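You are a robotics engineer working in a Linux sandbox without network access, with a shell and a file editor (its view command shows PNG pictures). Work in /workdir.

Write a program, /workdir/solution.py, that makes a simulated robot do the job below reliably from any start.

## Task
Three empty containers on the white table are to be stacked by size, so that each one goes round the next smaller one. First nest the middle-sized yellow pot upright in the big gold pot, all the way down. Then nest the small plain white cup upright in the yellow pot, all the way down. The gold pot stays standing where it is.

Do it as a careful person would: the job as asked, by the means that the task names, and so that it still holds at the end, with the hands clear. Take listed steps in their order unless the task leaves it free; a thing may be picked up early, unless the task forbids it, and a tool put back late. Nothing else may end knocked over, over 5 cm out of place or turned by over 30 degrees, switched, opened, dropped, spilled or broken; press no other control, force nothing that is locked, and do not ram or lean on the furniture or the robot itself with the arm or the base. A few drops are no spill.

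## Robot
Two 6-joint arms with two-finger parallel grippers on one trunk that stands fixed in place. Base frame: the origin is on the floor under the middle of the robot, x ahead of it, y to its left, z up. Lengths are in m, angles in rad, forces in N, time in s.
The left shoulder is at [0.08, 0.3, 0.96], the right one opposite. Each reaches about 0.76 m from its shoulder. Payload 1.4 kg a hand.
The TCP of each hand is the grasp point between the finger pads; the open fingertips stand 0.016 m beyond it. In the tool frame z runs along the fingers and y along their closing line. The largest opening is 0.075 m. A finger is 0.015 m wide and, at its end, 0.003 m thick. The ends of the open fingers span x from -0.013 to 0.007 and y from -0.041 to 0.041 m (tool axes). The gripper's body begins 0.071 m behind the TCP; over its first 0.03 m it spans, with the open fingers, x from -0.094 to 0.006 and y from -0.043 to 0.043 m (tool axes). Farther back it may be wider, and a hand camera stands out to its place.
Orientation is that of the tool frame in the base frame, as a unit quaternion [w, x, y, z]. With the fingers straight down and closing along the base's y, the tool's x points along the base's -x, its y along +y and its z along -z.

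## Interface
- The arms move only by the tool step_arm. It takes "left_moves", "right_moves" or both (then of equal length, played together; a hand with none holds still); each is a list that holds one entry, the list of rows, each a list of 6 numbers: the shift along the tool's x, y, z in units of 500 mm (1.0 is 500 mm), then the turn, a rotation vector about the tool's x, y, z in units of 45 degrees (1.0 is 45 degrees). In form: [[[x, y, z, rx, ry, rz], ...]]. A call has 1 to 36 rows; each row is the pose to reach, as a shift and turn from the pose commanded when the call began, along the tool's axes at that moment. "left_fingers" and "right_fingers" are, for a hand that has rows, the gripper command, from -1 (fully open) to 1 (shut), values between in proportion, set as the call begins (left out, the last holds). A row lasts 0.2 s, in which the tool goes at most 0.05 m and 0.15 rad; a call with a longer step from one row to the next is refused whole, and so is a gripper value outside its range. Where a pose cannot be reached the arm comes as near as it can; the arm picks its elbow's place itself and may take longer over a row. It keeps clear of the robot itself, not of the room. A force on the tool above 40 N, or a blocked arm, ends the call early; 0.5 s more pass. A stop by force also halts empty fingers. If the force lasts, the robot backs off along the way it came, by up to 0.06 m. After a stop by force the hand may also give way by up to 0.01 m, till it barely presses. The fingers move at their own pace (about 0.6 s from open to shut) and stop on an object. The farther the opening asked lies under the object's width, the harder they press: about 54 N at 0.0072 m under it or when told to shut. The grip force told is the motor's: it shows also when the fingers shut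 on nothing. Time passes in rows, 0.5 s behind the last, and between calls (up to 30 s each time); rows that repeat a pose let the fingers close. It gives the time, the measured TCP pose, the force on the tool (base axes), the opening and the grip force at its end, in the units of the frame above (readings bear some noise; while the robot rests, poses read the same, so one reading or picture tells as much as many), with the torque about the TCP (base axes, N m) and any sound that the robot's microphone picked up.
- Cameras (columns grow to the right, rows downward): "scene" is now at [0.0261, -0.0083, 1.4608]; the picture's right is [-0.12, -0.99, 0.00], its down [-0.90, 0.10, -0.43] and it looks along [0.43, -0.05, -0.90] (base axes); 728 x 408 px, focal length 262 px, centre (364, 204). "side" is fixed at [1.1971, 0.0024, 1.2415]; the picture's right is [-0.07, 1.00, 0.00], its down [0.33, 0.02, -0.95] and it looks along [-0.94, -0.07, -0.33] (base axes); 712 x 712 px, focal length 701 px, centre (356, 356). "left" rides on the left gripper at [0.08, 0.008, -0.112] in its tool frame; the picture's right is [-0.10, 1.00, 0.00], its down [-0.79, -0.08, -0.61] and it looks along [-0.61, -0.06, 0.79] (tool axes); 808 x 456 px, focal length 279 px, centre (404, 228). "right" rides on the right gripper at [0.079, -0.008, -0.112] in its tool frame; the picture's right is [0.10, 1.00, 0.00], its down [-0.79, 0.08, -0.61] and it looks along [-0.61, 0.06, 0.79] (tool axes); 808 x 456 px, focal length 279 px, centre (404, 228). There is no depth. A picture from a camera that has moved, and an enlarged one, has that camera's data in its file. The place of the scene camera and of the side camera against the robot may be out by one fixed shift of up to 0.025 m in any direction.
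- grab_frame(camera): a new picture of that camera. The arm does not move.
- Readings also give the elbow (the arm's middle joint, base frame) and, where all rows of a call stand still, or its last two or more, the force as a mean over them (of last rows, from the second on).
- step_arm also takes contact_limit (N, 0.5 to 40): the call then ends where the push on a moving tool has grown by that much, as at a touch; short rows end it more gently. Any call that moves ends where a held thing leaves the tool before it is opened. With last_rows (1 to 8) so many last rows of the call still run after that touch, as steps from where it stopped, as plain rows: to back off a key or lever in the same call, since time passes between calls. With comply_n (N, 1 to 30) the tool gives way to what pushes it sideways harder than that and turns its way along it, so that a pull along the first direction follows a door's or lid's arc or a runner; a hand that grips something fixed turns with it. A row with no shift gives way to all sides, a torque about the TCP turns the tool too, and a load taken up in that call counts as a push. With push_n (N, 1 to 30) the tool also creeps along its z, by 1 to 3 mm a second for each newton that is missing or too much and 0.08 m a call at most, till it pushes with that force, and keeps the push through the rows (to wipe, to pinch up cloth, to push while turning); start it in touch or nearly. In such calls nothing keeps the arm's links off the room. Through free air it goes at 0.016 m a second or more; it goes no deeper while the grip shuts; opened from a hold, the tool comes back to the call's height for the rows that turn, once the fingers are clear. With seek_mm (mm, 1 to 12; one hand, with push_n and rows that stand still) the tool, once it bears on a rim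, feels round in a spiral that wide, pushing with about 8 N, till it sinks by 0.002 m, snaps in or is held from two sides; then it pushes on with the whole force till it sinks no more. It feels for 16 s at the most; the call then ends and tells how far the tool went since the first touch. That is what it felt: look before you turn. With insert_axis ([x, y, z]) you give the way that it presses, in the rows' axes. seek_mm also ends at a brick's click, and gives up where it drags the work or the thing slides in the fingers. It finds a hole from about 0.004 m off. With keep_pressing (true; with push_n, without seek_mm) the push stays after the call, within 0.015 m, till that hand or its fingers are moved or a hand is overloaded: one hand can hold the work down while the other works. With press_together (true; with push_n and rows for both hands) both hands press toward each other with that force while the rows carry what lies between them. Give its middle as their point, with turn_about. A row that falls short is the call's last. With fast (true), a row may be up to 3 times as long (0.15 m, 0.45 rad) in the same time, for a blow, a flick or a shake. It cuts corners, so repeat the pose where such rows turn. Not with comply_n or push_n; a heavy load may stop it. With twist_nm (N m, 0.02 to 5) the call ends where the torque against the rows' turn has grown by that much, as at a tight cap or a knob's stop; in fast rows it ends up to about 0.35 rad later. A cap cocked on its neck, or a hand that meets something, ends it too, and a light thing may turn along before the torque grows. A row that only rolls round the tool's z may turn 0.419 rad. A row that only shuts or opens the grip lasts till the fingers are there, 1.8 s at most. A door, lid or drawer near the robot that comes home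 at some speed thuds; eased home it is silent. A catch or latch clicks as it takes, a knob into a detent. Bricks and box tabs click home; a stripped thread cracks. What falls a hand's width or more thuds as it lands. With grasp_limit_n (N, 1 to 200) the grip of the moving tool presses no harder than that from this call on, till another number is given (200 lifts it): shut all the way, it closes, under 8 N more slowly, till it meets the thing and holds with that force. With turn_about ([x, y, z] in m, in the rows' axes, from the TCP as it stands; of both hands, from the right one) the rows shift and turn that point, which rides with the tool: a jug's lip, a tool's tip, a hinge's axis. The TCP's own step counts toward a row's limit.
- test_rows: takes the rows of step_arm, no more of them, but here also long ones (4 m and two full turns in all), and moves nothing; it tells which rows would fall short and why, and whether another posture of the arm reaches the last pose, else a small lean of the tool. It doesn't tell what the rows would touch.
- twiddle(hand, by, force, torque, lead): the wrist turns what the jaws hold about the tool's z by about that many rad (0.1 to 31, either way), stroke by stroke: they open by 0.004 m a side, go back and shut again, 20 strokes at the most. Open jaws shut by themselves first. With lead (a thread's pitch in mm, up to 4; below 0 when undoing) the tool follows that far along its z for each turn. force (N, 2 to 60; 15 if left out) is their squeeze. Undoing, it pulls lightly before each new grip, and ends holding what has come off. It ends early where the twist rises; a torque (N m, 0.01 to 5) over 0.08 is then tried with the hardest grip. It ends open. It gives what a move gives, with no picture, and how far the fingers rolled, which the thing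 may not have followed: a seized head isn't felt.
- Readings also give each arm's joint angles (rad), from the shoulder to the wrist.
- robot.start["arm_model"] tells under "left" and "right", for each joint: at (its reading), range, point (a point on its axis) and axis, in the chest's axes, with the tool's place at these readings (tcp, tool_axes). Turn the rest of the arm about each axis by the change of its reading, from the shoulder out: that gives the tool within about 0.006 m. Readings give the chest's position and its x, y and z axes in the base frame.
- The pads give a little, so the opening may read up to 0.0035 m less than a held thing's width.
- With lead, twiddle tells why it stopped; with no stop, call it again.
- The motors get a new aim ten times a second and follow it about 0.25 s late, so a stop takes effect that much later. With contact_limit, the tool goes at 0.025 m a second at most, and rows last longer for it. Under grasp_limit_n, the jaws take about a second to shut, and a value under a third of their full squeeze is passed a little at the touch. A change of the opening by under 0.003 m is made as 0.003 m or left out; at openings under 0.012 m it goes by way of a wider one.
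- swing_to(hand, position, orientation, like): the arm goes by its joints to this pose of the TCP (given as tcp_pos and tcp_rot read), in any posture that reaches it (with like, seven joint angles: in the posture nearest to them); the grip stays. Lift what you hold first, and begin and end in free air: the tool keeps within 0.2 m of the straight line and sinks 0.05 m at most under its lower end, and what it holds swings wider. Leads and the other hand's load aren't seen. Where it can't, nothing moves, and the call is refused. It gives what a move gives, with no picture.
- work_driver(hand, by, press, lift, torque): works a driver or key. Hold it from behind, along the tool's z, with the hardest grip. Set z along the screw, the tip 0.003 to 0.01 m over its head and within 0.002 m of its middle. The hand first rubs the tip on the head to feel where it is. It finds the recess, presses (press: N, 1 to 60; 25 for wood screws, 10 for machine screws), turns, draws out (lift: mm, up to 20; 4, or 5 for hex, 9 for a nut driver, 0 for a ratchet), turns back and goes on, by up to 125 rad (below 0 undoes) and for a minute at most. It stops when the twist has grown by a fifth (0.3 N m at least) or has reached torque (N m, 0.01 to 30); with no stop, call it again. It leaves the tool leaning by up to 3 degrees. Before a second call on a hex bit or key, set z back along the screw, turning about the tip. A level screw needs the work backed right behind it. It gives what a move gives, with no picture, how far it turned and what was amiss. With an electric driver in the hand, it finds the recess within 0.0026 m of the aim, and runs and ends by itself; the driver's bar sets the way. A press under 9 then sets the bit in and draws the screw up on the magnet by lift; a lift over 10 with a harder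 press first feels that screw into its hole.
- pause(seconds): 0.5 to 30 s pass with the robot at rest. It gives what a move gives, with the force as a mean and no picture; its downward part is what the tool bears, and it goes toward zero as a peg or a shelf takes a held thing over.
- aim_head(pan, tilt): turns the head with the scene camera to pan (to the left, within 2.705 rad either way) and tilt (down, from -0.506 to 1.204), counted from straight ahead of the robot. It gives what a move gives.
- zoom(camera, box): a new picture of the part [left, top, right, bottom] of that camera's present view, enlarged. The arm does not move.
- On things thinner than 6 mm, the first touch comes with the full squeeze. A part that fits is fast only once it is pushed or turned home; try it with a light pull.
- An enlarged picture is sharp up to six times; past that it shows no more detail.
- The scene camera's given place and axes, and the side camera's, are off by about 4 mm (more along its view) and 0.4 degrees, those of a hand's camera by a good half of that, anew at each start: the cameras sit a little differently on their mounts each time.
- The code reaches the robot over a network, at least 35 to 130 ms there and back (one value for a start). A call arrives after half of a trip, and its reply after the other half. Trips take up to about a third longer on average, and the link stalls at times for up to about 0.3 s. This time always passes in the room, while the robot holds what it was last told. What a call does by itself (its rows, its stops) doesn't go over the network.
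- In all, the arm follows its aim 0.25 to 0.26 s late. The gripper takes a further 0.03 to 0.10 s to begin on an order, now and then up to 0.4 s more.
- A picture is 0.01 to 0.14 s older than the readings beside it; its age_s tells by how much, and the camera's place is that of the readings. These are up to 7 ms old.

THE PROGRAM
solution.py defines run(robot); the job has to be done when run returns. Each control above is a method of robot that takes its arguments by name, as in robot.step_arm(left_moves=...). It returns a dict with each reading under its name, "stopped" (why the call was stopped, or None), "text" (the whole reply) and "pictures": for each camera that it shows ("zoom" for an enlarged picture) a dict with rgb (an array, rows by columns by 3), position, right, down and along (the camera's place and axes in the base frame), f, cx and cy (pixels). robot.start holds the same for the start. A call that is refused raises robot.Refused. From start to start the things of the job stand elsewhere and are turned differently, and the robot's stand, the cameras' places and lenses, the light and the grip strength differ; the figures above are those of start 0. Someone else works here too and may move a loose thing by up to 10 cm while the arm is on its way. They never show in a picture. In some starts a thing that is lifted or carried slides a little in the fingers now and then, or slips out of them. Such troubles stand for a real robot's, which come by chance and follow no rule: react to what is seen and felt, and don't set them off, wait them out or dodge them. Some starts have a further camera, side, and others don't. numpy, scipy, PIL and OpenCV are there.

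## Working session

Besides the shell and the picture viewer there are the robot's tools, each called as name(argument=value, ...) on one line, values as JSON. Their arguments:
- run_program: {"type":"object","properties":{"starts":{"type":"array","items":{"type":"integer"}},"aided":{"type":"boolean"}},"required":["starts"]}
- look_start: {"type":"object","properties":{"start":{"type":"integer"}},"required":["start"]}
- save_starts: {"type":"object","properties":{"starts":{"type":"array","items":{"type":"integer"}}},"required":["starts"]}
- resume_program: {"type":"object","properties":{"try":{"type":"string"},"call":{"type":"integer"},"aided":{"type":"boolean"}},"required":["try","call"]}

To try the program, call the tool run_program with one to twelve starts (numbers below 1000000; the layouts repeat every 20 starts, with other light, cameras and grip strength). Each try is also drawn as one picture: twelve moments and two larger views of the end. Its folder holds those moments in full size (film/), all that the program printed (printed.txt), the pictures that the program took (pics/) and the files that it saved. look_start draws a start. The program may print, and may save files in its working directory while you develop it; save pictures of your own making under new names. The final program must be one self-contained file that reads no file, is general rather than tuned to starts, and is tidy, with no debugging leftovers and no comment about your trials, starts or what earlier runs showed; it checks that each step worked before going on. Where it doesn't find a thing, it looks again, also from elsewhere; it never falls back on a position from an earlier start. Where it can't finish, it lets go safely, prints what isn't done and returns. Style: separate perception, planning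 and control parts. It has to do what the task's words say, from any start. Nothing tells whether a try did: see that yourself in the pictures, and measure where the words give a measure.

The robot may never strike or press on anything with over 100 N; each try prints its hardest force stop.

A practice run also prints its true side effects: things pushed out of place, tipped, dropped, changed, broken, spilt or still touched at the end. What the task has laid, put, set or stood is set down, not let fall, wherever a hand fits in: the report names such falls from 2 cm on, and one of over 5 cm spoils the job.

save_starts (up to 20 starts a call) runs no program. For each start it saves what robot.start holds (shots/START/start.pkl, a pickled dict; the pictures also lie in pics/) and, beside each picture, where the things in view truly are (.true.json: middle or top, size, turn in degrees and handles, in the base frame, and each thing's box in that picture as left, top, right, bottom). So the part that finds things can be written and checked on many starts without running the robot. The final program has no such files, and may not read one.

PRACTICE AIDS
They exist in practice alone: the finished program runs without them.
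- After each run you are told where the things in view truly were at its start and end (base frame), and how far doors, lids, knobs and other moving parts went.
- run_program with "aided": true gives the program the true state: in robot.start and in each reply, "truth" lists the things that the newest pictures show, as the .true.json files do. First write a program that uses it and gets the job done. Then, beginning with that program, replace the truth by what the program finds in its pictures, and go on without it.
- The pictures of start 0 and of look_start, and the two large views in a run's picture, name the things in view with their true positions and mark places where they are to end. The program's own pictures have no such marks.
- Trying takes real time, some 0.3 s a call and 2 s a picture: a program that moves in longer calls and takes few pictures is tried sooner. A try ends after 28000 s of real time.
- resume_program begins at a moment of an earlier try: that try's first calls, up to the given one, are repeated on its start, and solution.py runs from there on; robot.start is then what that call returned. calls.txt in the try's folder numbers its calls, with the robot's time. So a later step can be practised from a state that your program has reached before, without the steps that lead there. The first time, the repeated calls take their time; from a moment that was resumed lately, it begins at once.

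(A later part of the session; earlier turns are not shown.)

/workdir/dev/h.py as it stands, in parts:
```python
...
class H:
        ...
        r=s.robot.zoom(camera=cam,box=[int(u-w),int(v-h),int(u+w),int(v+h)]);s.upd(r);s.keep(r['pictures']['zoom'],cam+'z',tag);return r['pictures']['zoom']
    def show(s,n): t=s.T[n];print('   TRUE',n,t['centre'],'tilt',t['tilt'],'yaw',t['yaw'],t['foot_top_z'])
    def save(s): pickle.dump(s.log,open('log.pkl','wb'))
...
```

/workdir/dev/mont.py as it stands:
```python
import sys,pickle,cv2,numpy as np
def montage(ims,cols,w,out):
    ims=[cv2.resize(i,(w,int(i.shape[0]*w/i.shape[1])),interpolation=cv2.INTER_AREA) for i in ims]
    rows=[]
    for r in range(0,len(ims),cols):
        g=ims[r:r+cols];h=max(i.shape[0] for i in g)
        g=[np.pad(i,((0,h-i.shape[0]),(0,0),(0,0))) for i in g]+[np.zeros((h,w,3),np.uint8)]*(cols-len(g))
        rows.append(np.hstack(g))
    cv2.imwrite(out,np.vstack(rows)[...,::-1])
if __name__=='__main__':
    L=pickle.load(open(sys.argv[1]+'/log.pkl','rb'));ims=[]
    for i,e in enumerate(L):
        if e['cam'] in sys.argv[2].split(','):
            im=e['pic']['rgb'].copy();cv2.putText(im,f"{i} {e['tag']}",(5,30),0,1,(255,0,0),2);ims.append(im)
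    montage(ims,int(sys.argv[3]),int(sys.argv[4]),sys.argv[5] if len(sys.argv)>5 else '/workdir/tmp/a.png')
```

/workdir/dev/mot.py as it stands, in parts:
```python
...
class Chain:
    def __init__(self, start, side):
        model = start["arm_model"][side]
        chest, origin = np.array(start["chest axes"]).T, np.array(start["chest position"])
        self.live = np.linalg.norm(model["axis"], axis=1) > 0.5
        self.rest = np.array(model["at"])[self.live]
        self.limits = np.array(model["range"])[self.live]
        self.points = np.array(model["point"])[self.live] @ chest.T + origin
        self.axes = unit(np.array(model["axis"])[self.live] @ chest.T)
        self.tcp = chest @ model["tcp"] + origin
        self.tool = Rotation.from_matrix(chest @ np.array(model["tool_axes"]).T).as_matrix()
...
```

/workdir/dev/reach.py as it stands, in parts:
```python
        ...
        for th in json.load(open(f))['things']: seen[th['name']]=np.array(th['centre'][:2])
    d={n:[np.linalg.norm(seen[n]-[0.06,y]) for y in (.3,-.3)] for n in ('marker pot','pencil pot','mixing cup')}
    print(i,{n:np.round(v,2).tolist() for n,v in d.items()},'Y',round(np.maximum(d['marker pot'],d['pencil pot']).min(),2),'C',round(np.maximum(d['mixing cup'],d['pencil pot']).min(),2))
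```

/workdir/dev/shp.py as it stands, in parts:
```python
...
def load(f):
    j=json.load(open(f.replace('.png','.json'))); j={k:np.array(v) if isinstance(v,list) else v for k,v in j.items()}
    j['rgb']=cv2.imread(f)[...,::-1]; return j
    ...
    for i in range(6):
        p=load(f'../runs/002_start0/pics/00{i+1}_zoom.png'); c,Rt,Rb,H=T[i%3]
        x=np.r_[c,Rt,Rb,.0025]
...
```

View /workdir/tmp/a.png

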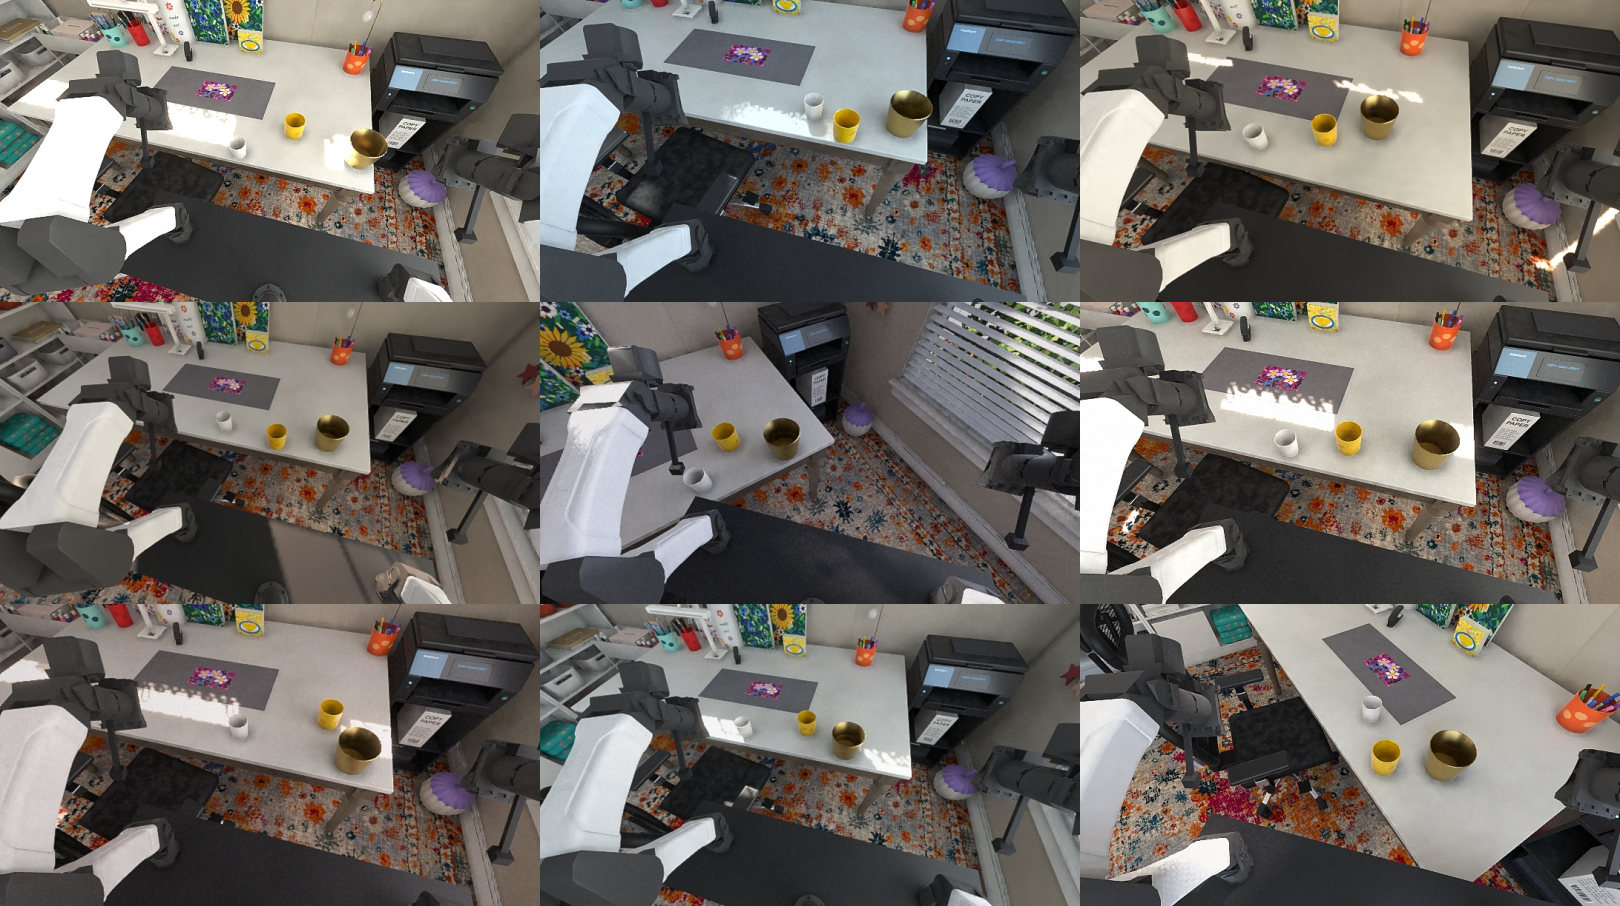

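View /workdir/tmp/b.png

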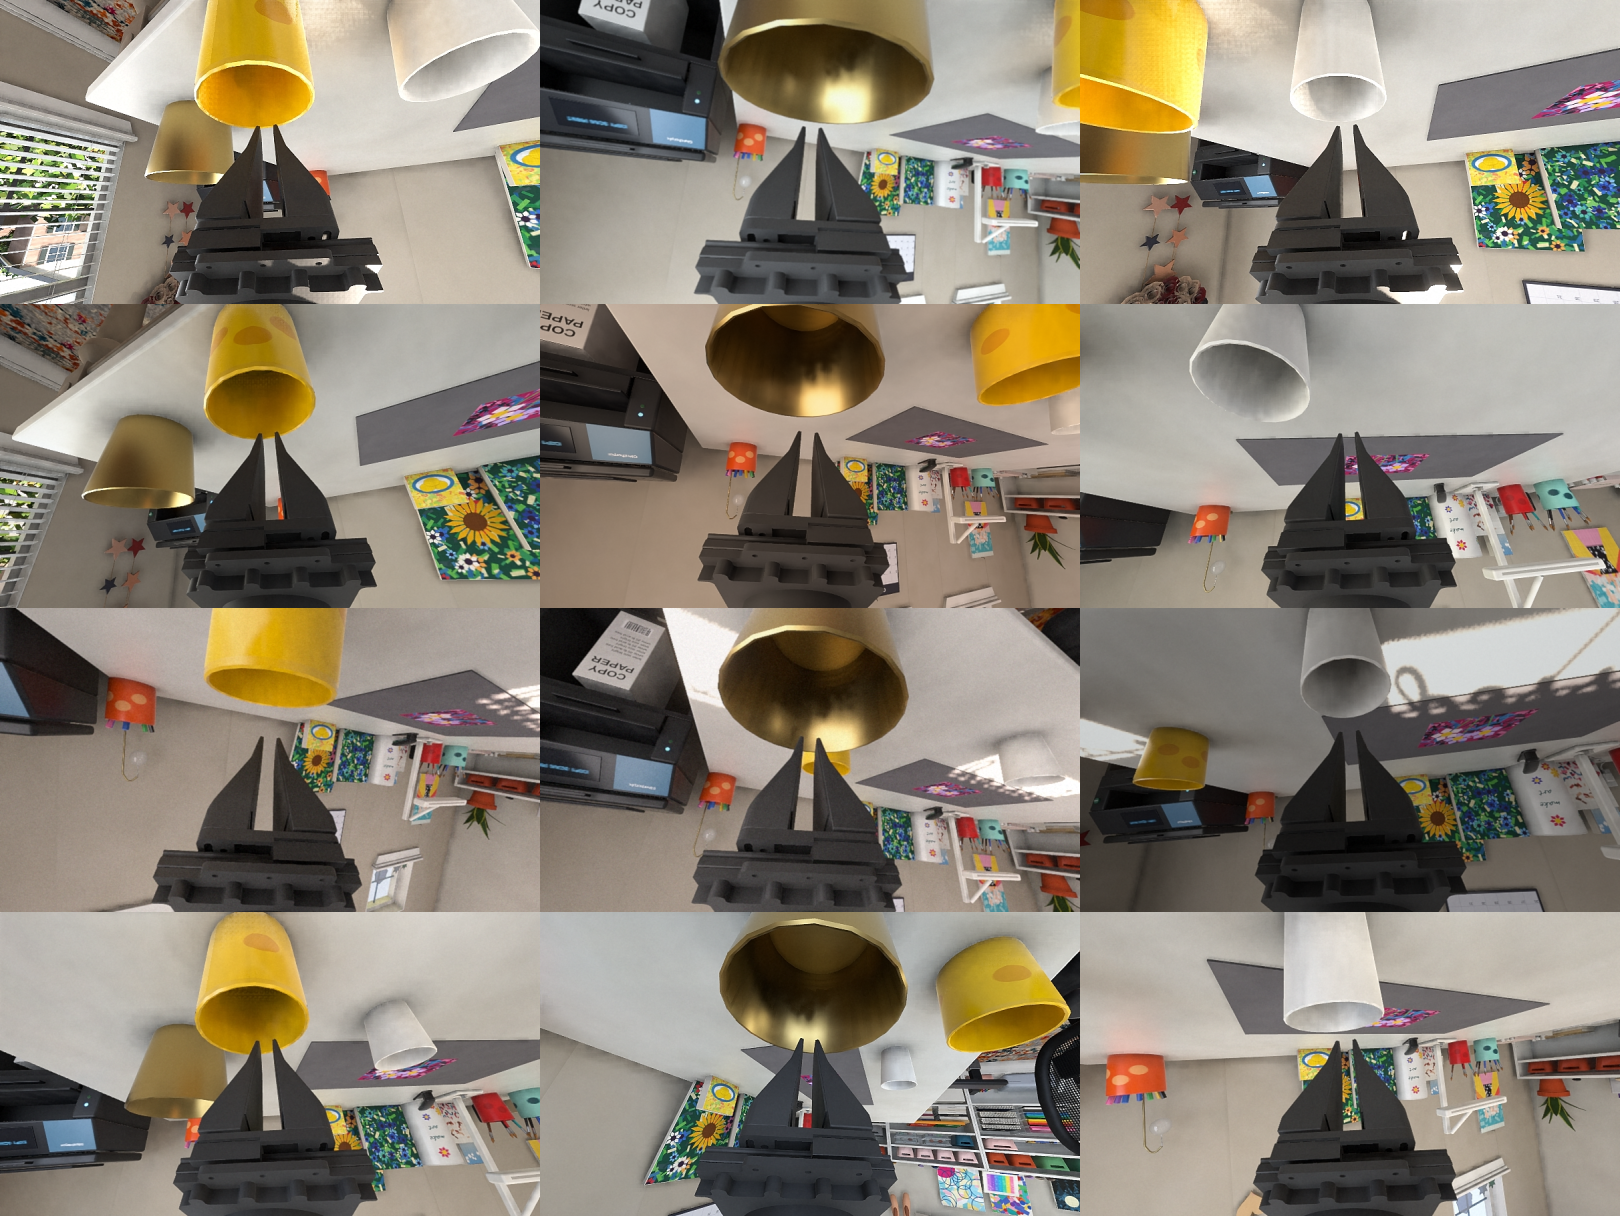

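```bash
cd /workdir/dev; cat > p0_head.py <<'E'
"""Nest three containers: the yellow pot in the gold pot, then the white cup in the yellow pot.

A container is held from inside, by spreading the fingers against its rim, so
that no finger has to fit into the narrow gap between two nested walls.  The
head camera finds the containers and guides the nesting, the hand camera
guides the grasp.  What one arm cannot carry all the way is first set down
where it, or the other arm, can take it on.

Lengths are in metres and angles in radians.  A container's place is the
middle of its rim.
"""
from dataclasses import dataclass, replace
from itertools import product

import cv2
import numpy as np
from scipy.ndimage import map_coordinates
from scipy.spatial.transform import Rotation

UP = np.array([0.0, 0.0, 1.0])
SIDES = ("left", "right")
OPENING = 0.075


@dataclass(frozen=True)
class Shape:
    """A container: a cut cone that is open at the top."""

    name: str
    radius: float
    foot_radius: float
    height: float
    wall: float
    floor: float
    saturation: tuple


GOLD = Shape("gold pot", 0.0695, 0.058, 0.115, 0.002, 0.004, (0.28, 1.0))
YELLOW = Shape("yellow pot", 0.0447, 0.0425, 0.090, 0.003, 0.008, (0.45, 1.0))
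WHITE = Shape("white cup", 0.0358, 0.031, 0.080, 0.002, 0.004, (0.0, 0.25))


def unit(v):
    return v / np.maximum(np.linalg.norm(v, axis=-1, keepdims=True), 1e-12)


def turn(rotvec):
    return Rotation.from_rotvec(rotvec).as_matrix()


def turn_of(matrix):
    return Rotation.from_matrix(matrix).as_rotvec()


def angle_between(a, b):
    return float(np.arctan2(np.linalg.norm(np.cross(a, b)), np.dot(a, b)))


def turn_onto(a, b):
    """The smallest rotation that takes direction a to direction b."""
    return turn(unit(np.cross(a, b)) * angle_between(a, b))


def across(axis):
    """Two unit vectors square to the axis and to each other."""
    first = unit(np.cross(axis, np.eye(3)[np.argmin(np.abs(axis))]))
    return np.array([first, np.cross(axis, first)])


def level(v):
    return np.array([v[0], v[1], 0.0])


def apart(a, b):
    """Horizontal distance."""
    return float(np.hypot(a[0] - b[0], a[1] - b[1]))


@dataclass(frozen=True)
class Vessel:
    """A container at a place; its axis points out of the opening."""

    shape: Shape
    rim: np.ndarray
    axis: np.ndarray
    match: float = 0.0

    @property
    def foot(self):
        return self.rim - self.shape.height * self.axis

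    @property
    def middle(self):
        return (self.rim + self.foot) / 2

    @property
    def lean(self):
        return angle_between(self.axis, UP)

    def moved(self, shift, rotation=np.eye(3)):
        return replace(self, rim=rotation @ self.rim + shift, axis=rotation @ self.axis)

    def hull(self, count=16):
        angles = np.arange(count) * 2 * np.pi / count
        ring = np.column_stack([np.cos(angles), np.sin(angles)]) @ across(self.axis)
        return np.vstack([self.rim + self.shape.radius * ring,
                          self.foot + self.shape.foot_radius * ring])


E
cat > p1_per.py <<'E'
# ---------------------------------------------------------------------------
# Perception
# ---------------------------------------------------------------------------

class View:
    """A picture with its camera; `blinds` are convex bodies that hide parts of it."""

    def __init__(self, picture, blinds=()):
        self.rgb = np.ascontiguousarray(picture["rgb"], dtype=np.uint8)
        self.eye = np.array(picture["position"], float)
        self.basis = unit(np.array([picture[k] for k in ("right", "down", "along")], float))
        self.focal = float(picture["f"])
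        self.centre = np.array([picture["cx"], picture["cy"]]) - 0.5
        self.size = np.array(self.rgb.shape[1::-1])
        self.lab = cv2.cvtColor(self.rgb.astype(np.float32) / 255, cv2.COLOR_RGB2Lab)
        self.lab[..., 1:] *= 0.5
        self.hsv = cv2.cvtColor(cv2.blur(self.rgb.astype(np.float32) / 255, (3, 3)),
                                cv2.COLOR_RGB2HSV)
        self.clear = np.ones(self.rgb.shape[:2], np.uint8)
        for corners in blinds:
            self.hide(corners)
        self.clear[:2], self.clear[-2:], self.clear[:, :2], self.clear[:, -2:] = 0, 0, 0, 0
        self.fields = {}

    def depth(self, points):
        return (points - self.eye) @ self.basis[2]

    def project(self, points):
        local = (points - self.eye) @ self.basis.T
        return self.centre + self.focal * local[..., :2] / np.maximum(local[..., 2:], 1e-3)

    def hide(self, corners):
        corners = corners[self.depth(corners) > 0.01]
        if len(corners) > 2:
            pixels = np.clip(self.project(corners), -2e4, 2e4).astype(np.int32)
            cv2.fillConvexPoly(self.clear, cv2.convexHull(pixels), 0)

    def sample(self, image, pixels):
        index = np.clip(np.rint(pixels), 0, self.size - 1).astype(int)
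        return image[index[..., 1], index[..., 0]]

    def radius_of(self, vessel):
        """The radius of the vessel's rim, in pixels."""
        return self.focal * vessel.shape.radius / max(self.depth(vessel.rim), 0.05)

    def edges(self, blur):
        """Smoothed colours, their noise, and edge directions as doubled-angle vectors."""
        blur = round(float(blur), 1)
        if blur not in self.fields:
            smooth = cv2.GaussianBlur(self.lab, (0, 0), blur)
            gx = cv2.Sobel(smooth, cv2.CV_32F, 1, 0, scale=1 / 8)
            gy = cv2.Sobel(smooth, cv2.CV_32F, 0, 1, scale=1 / 8)
            xx, yy, xy = (gx * gx).sum(2), (gy * gy).sum(2), (gx * gy).sum(2)
            noise = max(2.0 * np.sqrt(np.percentile((xx + yy)[::3, ::3], 25)), 0.5 / blur)
            field = np.dstack([yy - xx, -2 * xy]) / (xx + yy + noise ** 2)[..., None]
            self.fields[blur] = smooth, noise, field
        return self.fields[blur]

    def tinted(self, shape, pixels):
        """Whether these pixels have the container's colour."""
        hue, saturation, value = np.moveaxis(self.sample(self.hsv, pixels), -1, 0)
        low, high = shape.saturation
        if low == 0:
            return (saturation <= high) & (value > 0.3)
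        return (saturation >= low) & (hue > 24) & (hue < 68) & (value > 0.1)


class Outline:
    """The edges that a container shows to a camera, as sampled curves."""

    def __init__(self, shape, count):
        self.shape = shape
        t = (np.arange(count) + 0.5) / count
        along = (np.arange(count // 2) + 0.5) / (count // 2)
        far, near = (1 - 2 * t, 2 * np.pi * t), (2 * t - 1, 0.0)
        inner = shape.radius - shape.wall
        taper = shape.radius + (shape.foot_radius - shape.radius) * along
        # A sample's angle is (factor * silhouette angle + offset).  The weights hold
        # for a camera above the rim, beside the wall and below the foot.
        curves = [
            (*far, shape.radius, 0.0, False, (1.0, 0.0, 0.0)),
            (*near, inner, 0.0, False, (1.0, 0.0, 0.0)),
            (*far, inner, 0.0, False, (0.25, 0.0, 0.0)),
            (*near, shape.radius, 0.0, False, (0.25, 1.0, 1.0)),
            (*near, shape.foot_radius, shape.height, False, (0.6, 0.6, 0.6)),
            (*far, shape.foot_radius, shape.height, False, (0.0, 0.0, 1.0)),
            (1.0, 0.0, taper, shape.height * along, True, (1.3, 1.3, 1.3)),
            (-1.0, 0.0, taper, shape.height * along, True, (1.3, 1.3, 1.3)),
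        ]
        columns = [np.broadcast_arrays(*curve[:5], *curve[5]) for curve in curves]
        table = np.concatenate(columns, axis=1)
        self.factor, self.offset, self.radius, self.drop = table[:4]
        self.straight, self.weights = table[4] > 0, table[5:]

    def _frames(self, eye, rims, axes):
        shape = self.shape
        rise = ((eye - rims) * axes).sum(1)
        radial = eye - rims - rise[:, None] * axes
        widening = (shape.radius - shape.foot_radius) / shape.height
        cosine = (shape.radius + widening * rise) / np.maximum(np.linalg.norm(radial, axis=1), 1e-6)
        facing = unit(radial)
        silhouette = np.arccos(np.clip(cosine, -0.99, 0.99))
        return rise, facing[:, None], np.cross(axes, facing)[:, None], silhouette[:, None]

    def draw(self, view, rims, axes):
        """Pixels, unit tangents and weights of the samples, for many poses at once."""
        shape = self.shape
        rise, facing, beside, silhouette = self._frames(view.eye, rims, axes)
        angle = (self.factor * silhouette + self.offset)[..., None]
        cos, sin = np.cos(angle), np.sin(angle)
        outward = cos * facing + sin * beside
        points = rims[:, None] + self.radius[:, None] * outward - self.drop[:, None] * axes[:, None]
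        slant = axes[:, None] + outward * (shape.radius - shape.foot_radius) / shape.height
        tangents = np.where(self.straight[:, None], slant, cos * beside - sin * facing)
        pixels = view.project(points)
        tangents = unit(view.project(points + 1e-4 * tangents) - pixels)
        return pixels, tangents, self.weights[(rise < 0).astype(int) + (rise < -shape.height)]

    def wall_pixels(self, view, rims, axes):
        """Pixels spread over the outer wall that faces the camera, and over the opening."""
        shape = self.shape
        _, facing, beside, silhouette = self._frames(view.eye, rims, axes)
        share, drop = np.array(list(product(np.linspace(-0.6, 0.6, 5), (0.2, 0.5, 0.8)))).T
        angle = (share * silhouette)[..., None]
        radius = shape.radius + (shape.foot_radius - shape.radius) * drop
        wall = (radius[:, None] * (np.cos(angle) * facing + np.sin(angle) * beside)
                - shape.height * drop[:, None] * axes[:, None])
        a, b = shape.radius * np.array(list(product((-0.5, 0.0, 0.5), repeat=2))).T[..., None]
        return view.project(rims[:, None] + np.hstack([wall, a * facing + b * beside]))


def agreement(view, outline, rims, axes, blur):
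    """How well each pose's outline and colour agree with the picture, up to 1."""
    pixels, tangents, weights = outline.draw(view, rims, axes)
    seen = weights * view.sample(view.clear, pixels)
    field = view.sample(view.edges(blur)[2], pixels)
    tx, ty = tangents[..., 0], tangents[..., 1]
    aligned = field[..., 0] * (tx * tx - ty * ty) + field[..., 1] * 2 * tx * ty
    edges = (seen * aligned).sum(1) / np.maximum(seen.sum(1), 0.5 * weights.sum(1))
    wall = outline.wall_pixels(view, rims, axes)
    bare = view.sample(view.clear, wall)
    tint = (view.tinted(outline.shape, wall) * bare).sum(1) / np.maximum(bare.sum(1), 1)
    return edges * np.clip(tint / 0.7, 0.0, 1.0)


def nearest_edges(view, pixels, tangents, window, blur):
    """Signed distance to the best edge across each outline sample, and trust in it."""
    smooth, noise, _ = view.edges(blur)
    normals = tangents[:, ::-1] * [-1, 1]
    steps = np.linspace(-1.0, 1.0, 25) * (window + blur)
    spots = (pixels[:, None, None] + normals[:, None, None] * steps[:, None, None]
             + tangents[:, None, None] * np.array([-1.5, 0.0, 1.5])[:, None] * blur)
    profile = np.stack([map_coordinates(smooth[..., k], [spots[..., 1], spots[..., 0]], order=1,
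                                        mode="nearest").mean(2) for k in range(3)], -1)
    pitch = steps[1] - steps[0]
    slope = np.linalg.norm(np.gradient(profile, pitch, axis=1), axis=2)
    before, middle, after = slope[:, :-2], slope[:, 1:-1], slope[:, 2:]
    strength = middle ** 2 / (middle ** 2 + noise ** 2)
    peaks = (middle >= before) & (middle > after) & (view.sample(view.clear, spots[:, 1:-1, 1]) > 0)
    appeal = peaks * np.sqrt(middle) * strength * np.exp(-(steps[1:-1] / window) ** 2)
    best = np.arange(len(pixels)), appeal.argmax(1)
    bend = np.minimum(before[best] - 2 * middle[best] + after[best], -1e-9)
    distance = steps[1:-1][best[1]] + pitch * np.clip((before - after)[best] / (2 * bend), -0.5, 0.5)
    return normals, distance, peaks[best] * strength[best]


@dataclass(frozen=True)
class Doubt:
    """How far a guess may be off: sideways, in height, and in the direction of its axis."""

    sideways: float
    height: float
    lean: float

    @property
    def scales(self):
        return np.array([self.sideways, self.sideways, self.height, self.lean, self.lean])


def varied(guess, changes):
    """Rims and axes of the guess under rows of changes (shift x, y, z; two leans)."""
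    return guess.rim + changes[:, :3], unit(guess.axis + changes[:, 3:] @ across(guess.axis))


def refine(view, guess, doubt, change):
    """Pull the outline onto the picture's edges; returns the change from the guess."""
    outline = Outline(guess.shape, 32)
    probes = np.vstack([np.zeros(5), np.diag([1e-4] * 3 + [1e-3] * 2)])
    rims, _ = varied(guess, change[None])
    radius = view.radius_of(replace(guess, rim=rims[0]))
    for share in (0.12, 0.12, 0.08, 0.08, 0.05, 0.05, 0.03, 0.03, 0.02, 0.02):
        window = max(share * radius, 1.5)
        pixels, tangents, weights = outline.draw(view, *varied(guess, change + probes))
        used = (weights[0] * view.sample(view.clear, pixels[0])) > 0
        if used.sum() < 12:
            break
        pixels, weights = pixels[:, used], weights[0, used]
        normals, distance, trust = nearest_edges(view, pixels[0], tangents[0, used], window,
                                                 2.0 if window > 6 else 1.0)
        jacobian = ((pixels[1:] - pixels[0]) * normals).sum(2).T / probes.sum(1)[1:]
        step = np.zeros(5)
        for _ in range(3):
            misfit = (distance - jacobian @ step) / (0.5 * window)
            weighted = jacobian.T * (weights * trust / (1 + misfit ** 2) / (2.0 * window) ** 2)
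            step = np.linalg.solve(weighted @ jacobian + np.diag(doubt.scales ** -2.0),
                                   weighted @ distance - change / doubt.scales ** 2)
        change = change + step
    return change


def locate(view, guess, doubt, tries=2500):
    """The pose near the guess that fits the picture best, with its match."""
    random = np.random.default_rng(0)
    coarse, fine = Outline(guess.shape, 10), Outline(guess.shape, 32)
    radius = view.radius_of(guess)
    spread = doubt.scales
    changes = random.normal(size=(tries, 5)) * spread
    for share in (0.12, 0.07, 0.04):
        score = agreement(view, coarse, *varied(guess, changes), max(share * radius, 1.0))
        score -= 0.005 * ((changes / doubt.scales) ** 2).sum(1)
        best = changes[np.argsort(-score)[:30]]
        spread = np.minimum(0.6 * spread, share * np.array([1.5 * guess.shape.radius] * 3 + [0.6] * 2))
        changes = np.vstack([best, np.repeat(best, 40, 0) + random.normal(size=(1200, 5)) * spread])
    changes = np.array([refine(view, guess, doubt, change) for change in best[[0, 3, 9, 20]]])
    rims, axes = varied(guess, changes)
    score = agreement(view, fine, rims, axes, max(0.015 * radius, 1.0))
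    k = int(np.argmax(score - 0.003 * ((changes / doubt.scales) ** 2).sum(1)))
    return Vessel(guess.shape, rims[k], axes[k], float(score[k]))


def candidates(view, shape, rims, axes, count):
    """The best-fitting few of many poses, no two of them at the same place."""
    outline = Outline(shape, 10)
    parts = np.array_split(np.arange(len(rims)), len(rims) // 4000 + 1)
    blur = max(0.1 * view.radius_of(Vessel(shape, rims.mean(0), UP)), 1.0)
    score = np.concatenate([agreement(view, outline, rims[k], axes[k], blur) for k in parts])
    pixels, found = view.project(rims), []
    while len(found) < count and score.max() > 0.2:
        k = int(score.argmax())
        found.append(Vessel(shape, rims[k], axes[k], float(score[k])))
        score[np.linalg.norm(pixels - pixels[k], axis=1) < view.radius_of(found[-1])] = 0.0
    return found


E
cat > build.sh <<'E'
cd /workdir/dev; cat p0_head.py p1_per.py $(ls p2_*.py p3_*.py p4_*.py 2>/dev/null) > sol.py
E
bash build.sh; cat > ev.py <<'E'
import sys,pickle,glob,time
from sol import *
from mont import montage
np.set_printoptions(precision=1,suppress=True,linewidth=170)
SH={'marker pot':YELLOW,'pencil pot':GOLD,'mixing cup':WHITE}
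def truth(e,n):
    t=e['T'][n];return Vessel(SH[n],np.array([*t['centre'][:2],t['foot_top_z'][1]]),UP)
def overlay(view,v,txt='',crop=True):
    im=view.rgb.copy();im[view.clear==0]=im[view.clear==0]*0.6+np.array([0,60,0])
    for x in (v if isinstance(v,list) else [v]):
        px,_,w=Outline(x.shape,24).draw(view,x.rim[None],x.axis[None])
        for p,k in zip(px[0],w[0]):
            if k>.3 and abs(p).max()<5000: cv2.circle(im,(int(round(p[0])),int(round(p[1]))),1,(255,0,0),-1)
    cv2.putText(im,txt,(5,im.shape[0]-12),0,.9,(0,0,255),2);return im
def logs(pat):
    for d in sorted(glob.glob(pat),key=lambda d:int(d.split('start')[1])): yield int(d.split('start')[1]),pickle.load(open(d+'/log.pkl','rb'))
E
cat > t1.py <<'E'
from ev import *
ims=[];t0=time.time();D=[]
for s,L in logs('../runs/00[56]_start*'):
    row=[]
    for e in L[1:4]:
        v=View(e['pic']);t=truth(e,e['tag']);f=locate(v,t,Doubt(.015,.015,.01))
        d=(f.rim-t.rim)*1e3;row.append(f'{d} {f.match:.2f}');D.append(v.basis@d)
        if s in(0,1,10,7): ims.append(overlay(v,f,f'{s} {f.match:.2f}')[:,160:568])
    print(s,*row)
D=np.array(D).reshape(-1,3,3);print(D.mean(0),(D-D.mean(1,keepdims=True)).std(0))
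print(time.time()-t0);montage(ims,4,400,'../tmp/a.png')
E
python3 t1.py
```

```text
0 [ 15.6   8.2 -12. ] 0.95 [ 17.7   9.  -12.1] 0.82 [ 17.1   7.6 -14.1] 0.81
1 [ 8.1 -1.1 -9.7] 0.92 [ 6.7 -1.3 -7.1] 0.93 [  9.8  -0.9 -12.1] 0.84
2 [-1.4 11.2 -6.9] 0.94 [-0.1 11.5 -8.9] 0.94 [  2.9  14.2 -11.4] 0.83
3 [ 15.3  -1.6 -11.3] 0.95 [ 14.3  -1.6 -10.3] 0.93 [ 18.3  -0.1 -13.4] 0.82
4 [10.8 -2.8 -8.1] 0.94 [10.4 -2.6 -8.4] 0.93 [ 11.2  -0.5 -10.4] 0.82
5 [ 6.6 17.8 -3.7] 0.93 [ 8.5 18.  -4.7] 0.94 [ 6.2 17.8 -4.1] 0.83
6 [ 14.    3.7 -11.2] 0.94 [12.4  3.5 -8.8] 0.91 [11.2  3.6 -8.1] 0.75
7 [ -4.    5.4 -13.4] 0.97 [-7.2  3.5 -5.4] 0.90 [ -6.    7.9 -16.4] 0.82
8 [-6.5 -4.7 -8. ] 0.95 [-7.2 -4.9 -6.7] 0.94 [-4.4 -4.5 -8.5] 0.78
9 [-11.4  10.3  -3.6] 0.95 [-9.9 10.  -3.3] 0.94 [-10.2  11.7  -6.9] 0.87
10 [ -3.   12.1 -10.8] 0.89 [-5.  11.5 -9.7] 0.89 [ -1.4  13.4 -12.5] 0.79
11 [  6.7   9.9 -13.8] 0.96 [  4.6   9.5 -12.5] 0.91 [ 10.2  11.4 -16.4] 0.73
12 [ -3.5  12.2 -12.4] 0.97 [-6.9 12.1 -7.1] 0.93 [ -3.7  13.8 -13.9] 0.85
14 [  7.5   6.4 -10.5] 0.95 [  8.4   6.7 -12.2] 0.94 [  9.3   6.7 -10.8] 0.83
15 [-16.3   3.   -7.5] 0.96 [-17.7   1.8  -7.2] 0.93 [-12.4   6.8  -9.9] 0.87
16 [15.1  1.7 -5.8] 0.94 [14.   0.3 -5.3] 0.95 [19.1  1.6 -7.4] 0.81
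17 [12.3 -1.2 -4.2] 0.93 [12.6  0.5 -6.8] 0.93 [16.7 -0.3 -3.5] 0.83
19 [13.5 -4.6 -7.2] 0.93 [12.6 -3.7 -5.3] 0.91 [ 17.8  -2.7 -12.8] 0.84
[[-3.5  0.2 10.4]
 [-3.6  0.2  9.2]
 [-4.2 -0.5 13.1]] [[0.4 0.4 1.3]
 [0.7 1.  1.9]
 [0.8 1.3 1.7]]
20.53877019882202
```

View /workdir/tmp/a.png

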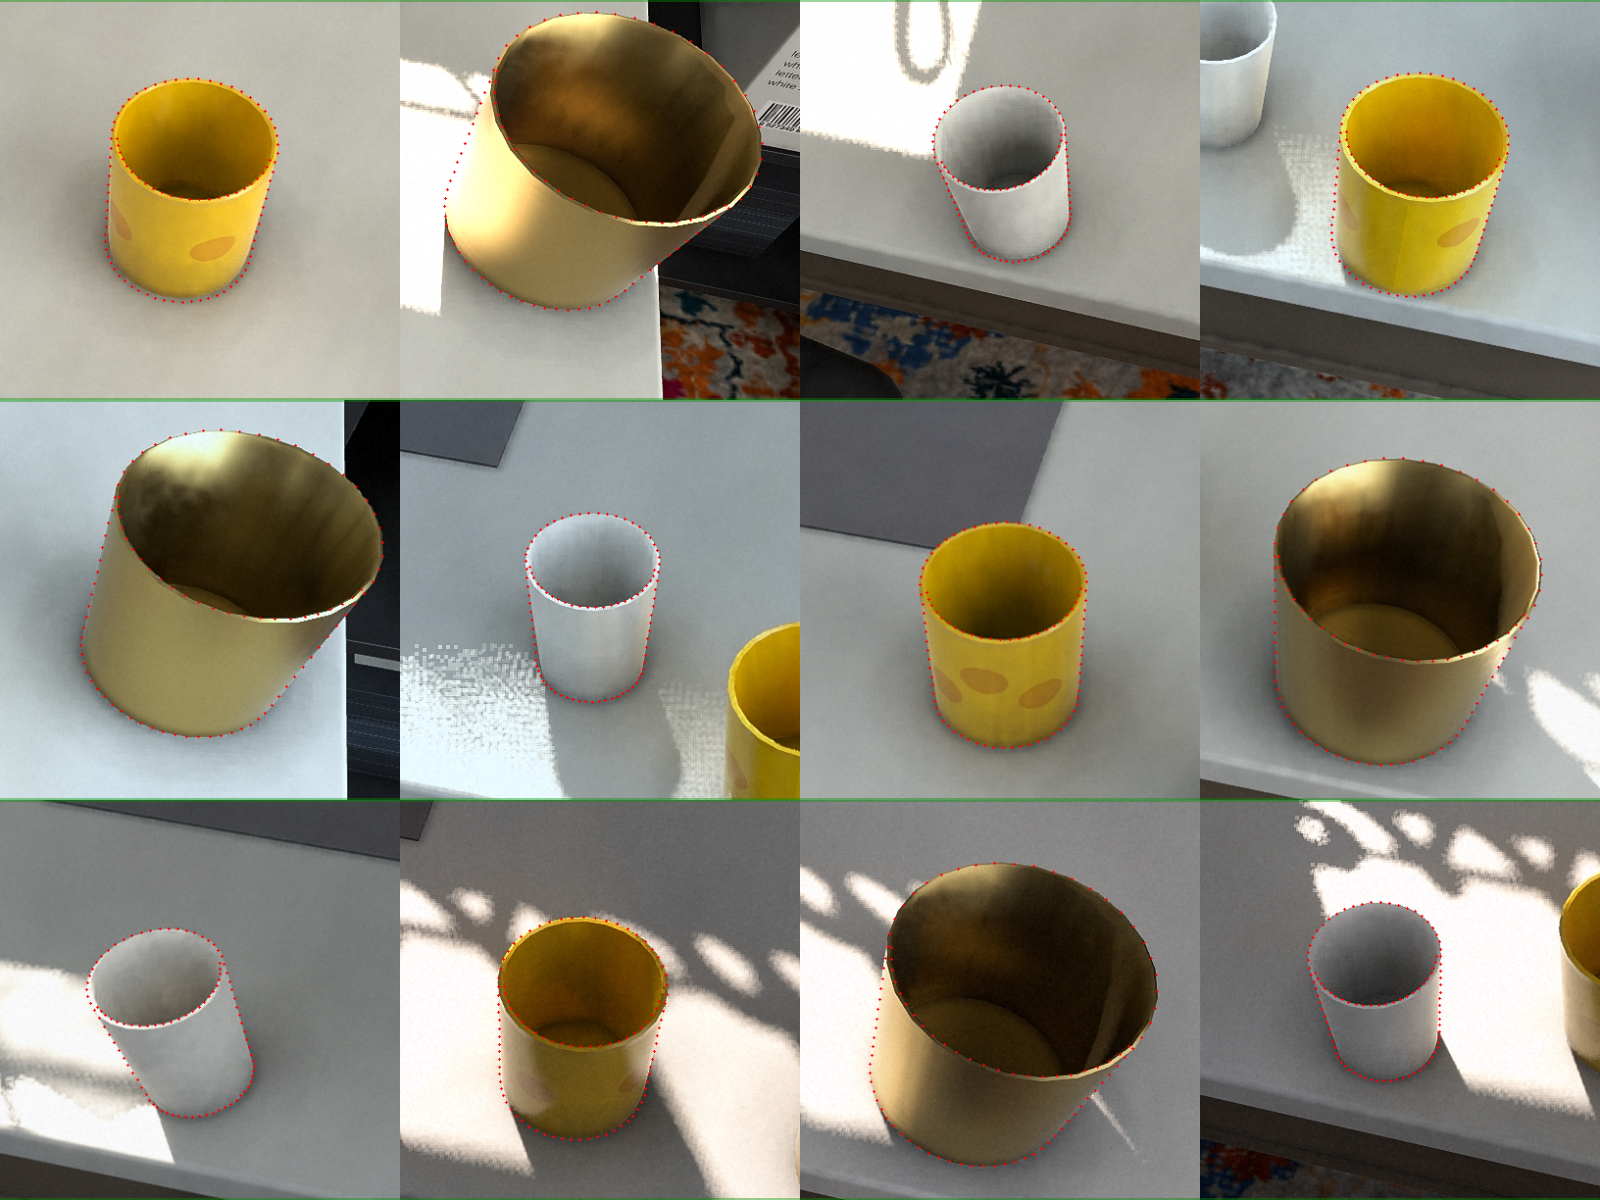

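```bash
cd /workdir/dev; cat > t2.py <<'E'
from ev import *
from scipy.optimize import least_squares
from scipy.sparse import lil_matrix
data={n:[] for n in SH}
for s,L in logs('../runs/00[56]_start*'):
    if s%2: continue
    for e in L[1:]:
        n=' '.join(e['tag'].split()[:2])
        if 'near' in e['tag']: continue
        v=View(e['pic']);hand=e['cam']!='scenez'
        f=locate(v,truth(e,n),Doubt(.012,.012,.06 if hand else .01))
        if f.match>.7: data[n].append([v,f,hand])
for n,D in data.items():
    sh=SH[n]
    for it in range(4):
        obs=[]
        for d in D:
            v,f,hand=d;o=Outline(sh,48);px,tg,w=o.draw(v,f.rim[None],f.axis[None])
            u=(w[0]*v.sample(v.clear,px[0]))>0
            N,dist,tr=nearest_edges(v,px[0][u],tg[0][u],1.5,1.0)
            obs.append((u,N,px[0][u]+N*dist[:,None],np.sqrt(tr*w[0][u])))
        def res(x):
            o=Outline(replace(sh,radius=x[0],foot_radius=x[1],wall=x[2]),48);R=[]
            for i,((v,f,hand),(u,N,E,w)) in enumerate(zip(D,obs)):
                px=o.draw(v,*varied(f,x[None,3+5*i:8+5*i]))[0][0][u]
                R.append(((px-E)*N).sum(1)*w)
            return np.concatenate(R)
        S=lil_matrix((sum(len(o[1]) for o in obs),3+5*len(D)));S[:,:3]=1;k=0
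        for i,o in enumerate(obs): S[k:k+len(o[1]),3+5*i:8+5*i]=1;k+=len(o[1])
        x=least_squares(res,np.r_[sh.radius,sh.foot_radius,sh.wall,np.zeros(5*len(D))],jac_sparsity=S,x_scale='jac',loss='soft_l1',f_scale=.5,max_nfev=15).x
        sh=replace(sh,radius=x[0],foot_radius=x[1],wall=x[2])
        for i,d in enumerate(D):
            r,a=varied(d[1],x[None,3+5*i:8+5*i]);d[1]=Vessel(sh,r[0],a[0])
    print(n,len(D),np.round(x[:3]*1e3,2).tolist(),'scene lean',np.degrees(np.mean([d[1].axis for d in D if not d[2]],0)))
v=[]
import shp
for i,n in enumerate(SH):
    p=shp.load(f'../runs/002_start0/pics/00{i+1}_zoom.png');t=truth(pickle.load(open('../runs/005_start0/log.pkl','rb'))[0],n)
    f=locate(View(p),t,Doubt(.015,.015,.01));print('side',(f.rim-t.rim)*1e3,f.match)
E
python3 t2.py
```

```text
marker pot 18 [44.19, 40.81, 2.88] scene lean [ 0.5 -0.1 57.3]
pencil pot 17 [69.8, 57.96, 2.29] scene lean [ 0.1 -0.1 57.3]
mixing cup 18 [35.24, 29.24, 2.1] scene lean [ 0.6  0.3 57.3]
side [ 6.4  7.6 -9.9] 0.942931561549364
side [ 8.5  7.1 -7.5] 0.8307054426697711
side [ 5.5  9.2 -9.8] 0.6997267460598529
```

```bash
cd /workdir/dev; sed -i 's/0.0695, 0.058, 0.115, 0.002,/0.0698, 0.0580, 0.115, 0.0023,/; s/0.0447, 0.0425, 0.090, 0.003,/0.0442, 0.0408, 0.090, 0.0029,/; s/0.0358, 0.031, 0.080, 0.002,/0.0352, 0.0292, 0.080, 0.0021,/' p0_head.py; bash build.sh; python3 t1.py | tail -7; cat > t3.py <<'E'
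from ev import *
ims=[];t0=time.time()
for s,L in logs('../runs/00[56]_start*'):
    for k in range(3):
        row=[]
        for e in L[4+2*k:6+2*k]:
            n=' '.join(e['tag'].split()[:2]);a=e['cam']
            v=View(e['pic']);t=truth(e,n);f=locate(v,t,Doubt(.012,.012,.07))
            p=np.array(e['r'][a+'_tcp_pos']);q=e['r'][a+'_tcp_rot'];R=Rotation.from_quat([*q[1:],q[0]]).as_matrix()
            E=turn_onto(f.axis,UP);d=(p+E@(f.rim-p)-t.rim)*1e3
            hd=unit(level(R[:,2]));B=np.array([hd,np.cross(UP,hd),UP])
            row.append(f'{str(B@d):20s} {str(np.degrees(B@turn_of(E))[:2]):12s} {f.match:.2f} |')
            if f.match<.72: ims.append(overlay(v,f,f'{s} {f.match:.2f}'))
        print(f'{s:2d}',a[0],n[:3],f"{np.degrees(angle_between(R[:,2],-UP)):.0f}",*row)
print(time.time()-t0);montage(ims[:12],3,540,'../tmp/a.png')
E
python3 t3.py
```

```text
19 [ 7.7 -6.  -1.2] 0.97 [13.8 -4.2 -6.8] 0.92 [ 9.5 -6.1 -1.2] 0.88
[[-3.9  1.2  2. ]
 [-3.1  0.2 10.9]
 [-1.5  1.2 -0.7]] [[0.7 0.5 0.9]
 [1.  1.1 1.3]
 [0.8 1.2 1.5]]
20.64615225791931
 0 l mar 39 [ 4.8 -6.4  9.2]     [-0.1  3.1]  0.96 | [ 4.1 -5.7  9.6]     [-0.  3.]    0.91 |
 0 r pen 30 [  3.1  -2.7 -10.3]  [-1.9 -2.7]  0.73 | [ 3.6 -1.7 -8.8]     [-2.6 -3. ]  0.75 |
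 0 l mix 30 [ 9.  -2.8  6.8]     [-0.9 -0.2]  0.77 | [ 3.5 -1.2  6.1]     [-0.8  1.7]  0.72 |
 1 l mar 38 [-3.5 -6.9  8.7]     [-1.3  2.6]  0.96 | [-3.  -9.1  9.6]     [-1.5  2.3]  0.93 |
 1 r pen 46 [-1.   1.1  1.9]     [-2.3  0.2]  0.95 | [-1.9  3.4  2.7]     [-2.4  0.3]  0.94 |
 1 l mix 41 [-5.7 -5.6  8.1]     [-1.4  2.6]  0.88 | [-4.9 -6.4  8.2]     [-1.5  2.5]  0.87 |
 2 l mar 30 [-0.3 -4.5 11.3]     [-1.   5.3]  0.93 | [-0.2 -3.9 11.3]     [-0.9  4.5]  0.88 |
 2 l pen 43 [ 4.2 -9.9 14.8]     [-0.1  5. ]  0.87 | [  4.4 -10.8  16.4]  [-0.2  5.2]  0.88 |
 2 l mix 30 [11.7 10.6  8.3]     [-1.3  1. ]  0.84 | [-0.9 10.  12.5]     [-0.8  4.5]  0.80 |
 3 l mar 30 [ 1.1 -5.5  4.4]     [1.9 2.5]    0.97 | [ 1.6 -4.4  4.7]     [2.1 2.2]    0.89 |
 3 r pen 35 [  9.9  -7.8 -14.5]  [ 1.4 -5.8]  0.95 | [ 11.2 -12.8 -13.9]  [ 1.  -5.2]  0.96 |
 3 l mix 30 [0.9 0.2 5.7]        [1.3 2.6]    0.88 | [3.6 4.4 4.5]        [1.3 2.2]    0.85 |
 4 l mar 30 [-1.1 -7.8 -6.8]     [-1.2 -2.8]  0.97 | [-1.6 -6.  -6.4]     [-1.1 -2.9]  0.98 |
 4 l pen 29 [ 1.5 -1.3 -7.9]     [-0.6 -2.9]  0.86 | [ 0.5  1.  -7.6]     [-0.5 -2.8]  0.89 |
 4 l mix 30 [-6.1 -9.4 -5.4]     [-1.1 -2.3]  0.89 | [-4.8 -9.2 -5.4]     [-1.1 -2.5]  0.93 |
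 5 l mar 30 [ 3.3  0.8 -5.3]     [-0.5 -2.7]  0.95 | [ 3.1  4.  -4.7]     [-0.6 -3.2]  0.95 |
 5 r pen 30 [ 2.4 -0.4 -8.5]     [ 0.3 -2.9]  0.85 | [ 1.8 -2.5 -9.2]     [ 0.2 -2. ]  0.91 |
 5 l mix 30 [ 2.2 -3.2 -4.1]     [-0.9 -2.9]  0.84 | [ 0.7  0.2 -5.4]     [-0.8 -2.5]  0.65 |
 6 r mar 57 [-3.9 -2.5  0.6]     [-2.7 -0.4]  0.97 | [-3.9 -5.7  0.7]     [-2.6 -0.5]  0.91 |
 6 r pen 30 [-0.1 -3.   0.4]     [-2.7 -1. ]  0.83 | [-1.1 -2.   0.5]     [-2.4 -0.6]  0.88 |
 6 l mix 30 [-7.7 -0.2 -6.5]     [ 1.3 -2.6]  0.87 | [-5.4  2.8 -6.6]     [ 1.3 -3.1]  0.90 |
 7 l mar 38 [-4.  -2.1 -0.1]     [-2.8 -0. ]  0.96 | [-3.5 -0.5 -0.4]     [-2.8  0.1]  0.97 |
 7 r pen 35 [ 4.5 -4.  -9. ]     [-1.7 -2.6]  0.93 | [ 3.8 -5.2 -7.3]     [-2.  -2.8]  0.93 |
 7 l mix 31 [-7.2 -2.2 -0.4]     [-3.1  0.4]  0.93 | [-6.4  0.6 -0.5]     [-3.1  0.3]  0.89 |
 8 l mar 30 [ -0.1 -11.9   9.7]  [1.2 3.9]    0.97 | [  0.3 -13.2  10.1]  [1.1 3.8]    0.89 |
 8 r pen 30 [-0.9 -0.4  1.5]     [-2.  1.]    0.90 | [-1.6  1.1  1.5]     [-1.9  1.2]  0.89 |
 8 l mix 53 [-5.3 -8.5 14.8]     [1.3 3.6]    0.96 | [-4.  -7.9 14.4]     [1.3 3.8]    0.91 |
 9 l mar 30 [-0.2 -3.5  6.3]     [-0.7  2.9]  0.97 | [0.2 1.3 6.3]        [-0.8  2.4]  0.89 |
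 9 r pen 37 [ 3.2 -4.3 -4.4]     [ 1.2 -1.8]  0.96 | [ 3.  -3.7 -3.4]     [ 1.  -1.8]  0.95 |
 9 l mix 30 [-1.7 -0.4  7.1]     [-1.2  2.6]  0.86 | [-2.1 -0.6  5.9]     [-1.2  2.5]  0.62 |
10 l mar 31 [-0.7  4.9 -8.7]     [ 1.7 -0.8]  0.87 | [-3.6  2.9 -3.7]     [ 1.3 -0.8]  0.89 |
10 r pen 30 [3.1 2.4 0.6]        [ 1.1 -0.4]  0.86 | [ 2.  -0.1  1.2]     [ 1.  -0.2]  0.91 |
10 l mix 30 [-3.4  3.4 -3.9]     [ 0.3 -1.9]  0.83 | [-4.1  4.5 -3.5]     [ 0.1 -1.1]  0.60 |
11 l mar 30 [ 1.6 -0.6  1.3]     [-1.4  1.1]  0.96 | [ 1.8 -1.   2.1]     [-1.3  0.7]  0.90 |
11 r pen 30 [ 2.8 -2.3 -0.3]     [ 0.3 -0.9]  0.87 | [ 2.3 -1.1 -0.3]     [ 0.4 -0.5]  0.87 |
11 l mix 31 [ 0.5  0.7 -0.3]     [-1.4  1.1]  0.80 | [ 1.  -0.5  0.8]     [-1.5  1.1]  0.84 |
12 l mar 45 [-1.6 -5.   6.2]     [-1.4  0.9]  0.96 | [-2.  -5.4  5.7]     [-1.4  1.4]  0.95 |
12 r pen 30 [ 8.9  5.4 -1.6]     [1.2 1.1]    0.89 | [ 8.   2.6 -1.2]     [1.2 1.2]    0.88 |
12 l mix 30 [-4.4 -1.6  4.8]     [-1.9  1.5]  0.84 | [-4.1  0.9  4.6]     [-1.9  1.6]  0.82 |
14 l mar 31 [-2.6 -3.   4.1]     [0.9 1.8]    0.96 | [-2.4 -0.4  4.6]     [0.9 1.5]    0.92 |
14 r pen 33 [ 3.2 -1.2  0.3]     [-0.8 -0.9]  0.91 | [ 2.4 -4.4  1.1]     [-0.8 -0.6]  0.93 |
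14 l mix 30 [-5.1  0.1  4.3]     [0.5 1.7]    0.92 | [-3.7  2.2  3.8]     [0.4 1.7]    0.85 |
15 l mar 30 [-0.1 -1.6  4.4]     [-0.6  1.4]  0.97 | [-0.1 -2.3  4.6]     [-0.6  0.9]  0.91 |
15 l pen 32 [ 3.5 -4.7  5.1]     [0.1 1.2]    0.87 | [ 2.6 -6.5  5.5]     [0.  1.4]    0.91 |
15 l mix 30 [-2.7  2.3  5.7]     [-1.1  1.8]  0.91 | [-1.1  0.8  5.4]     [-0.9  1.5]  0.83 |
16 r mar 30 [1.9 0.3 2.6]        [1.2 0.2]    0.95 | [ 2.1 -1.8  3.4]     [ 1.2 -0.2]  0.94 |
16 r pen 30 [4.1 1.5 0.3]        [ 1.7 -0.5]  0.87 | [ 2.6 -0.3 -0.3]     [ 1.7 -0.3]  0.92 |
16 l mix 33 [-8.  -0.3  2.3]     [0.8 0.3]    0.92 | [-7.1  2.8  2.6]     [ 0.8 -0.1]  0.89 |
17 r mar 43 [-1.4  1.6  6.3]     [-0.7  0.8]  0.97 | [-0.9 -0.9  5.9]     [-0.6  1.1]  0.97 |
17 r pen 30 [ 2.4 -0.2  1. ]     [-0.6  0.6]  0.86 | [ 1.4 -0.6  1.3]     [-0.1  0.9]  0.69 |
17 l mix 31 [-0.3 -0.9 -3.4]     [ 2.2 -1.5]  0.91 | [-1.5 -9.3 -4.3]     [ 2.1 -1.8]  0.94 |
19 l mar 39 [ 1.9 -3.4  3.5]     [-0.8  2. ]  0.97 | [1.4 0.5 4.3]        [-0.8  1.8]  0.96 |
19 r pen 31 [ 4.5 -0.2 -2.8]     [ 0.7 -1. ]  0.89 | [ 3.7  0.4 -2. ]     [ 0.7 -1.3]  0.86 |
19 l mix 30 [ 0.7 -3.4  2.8]     [-0.7  2. ]  0.88 | [ 1.6 -1.3  2.5]     [-0.7  2.1]  0.78 |
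41.196659088134766
```

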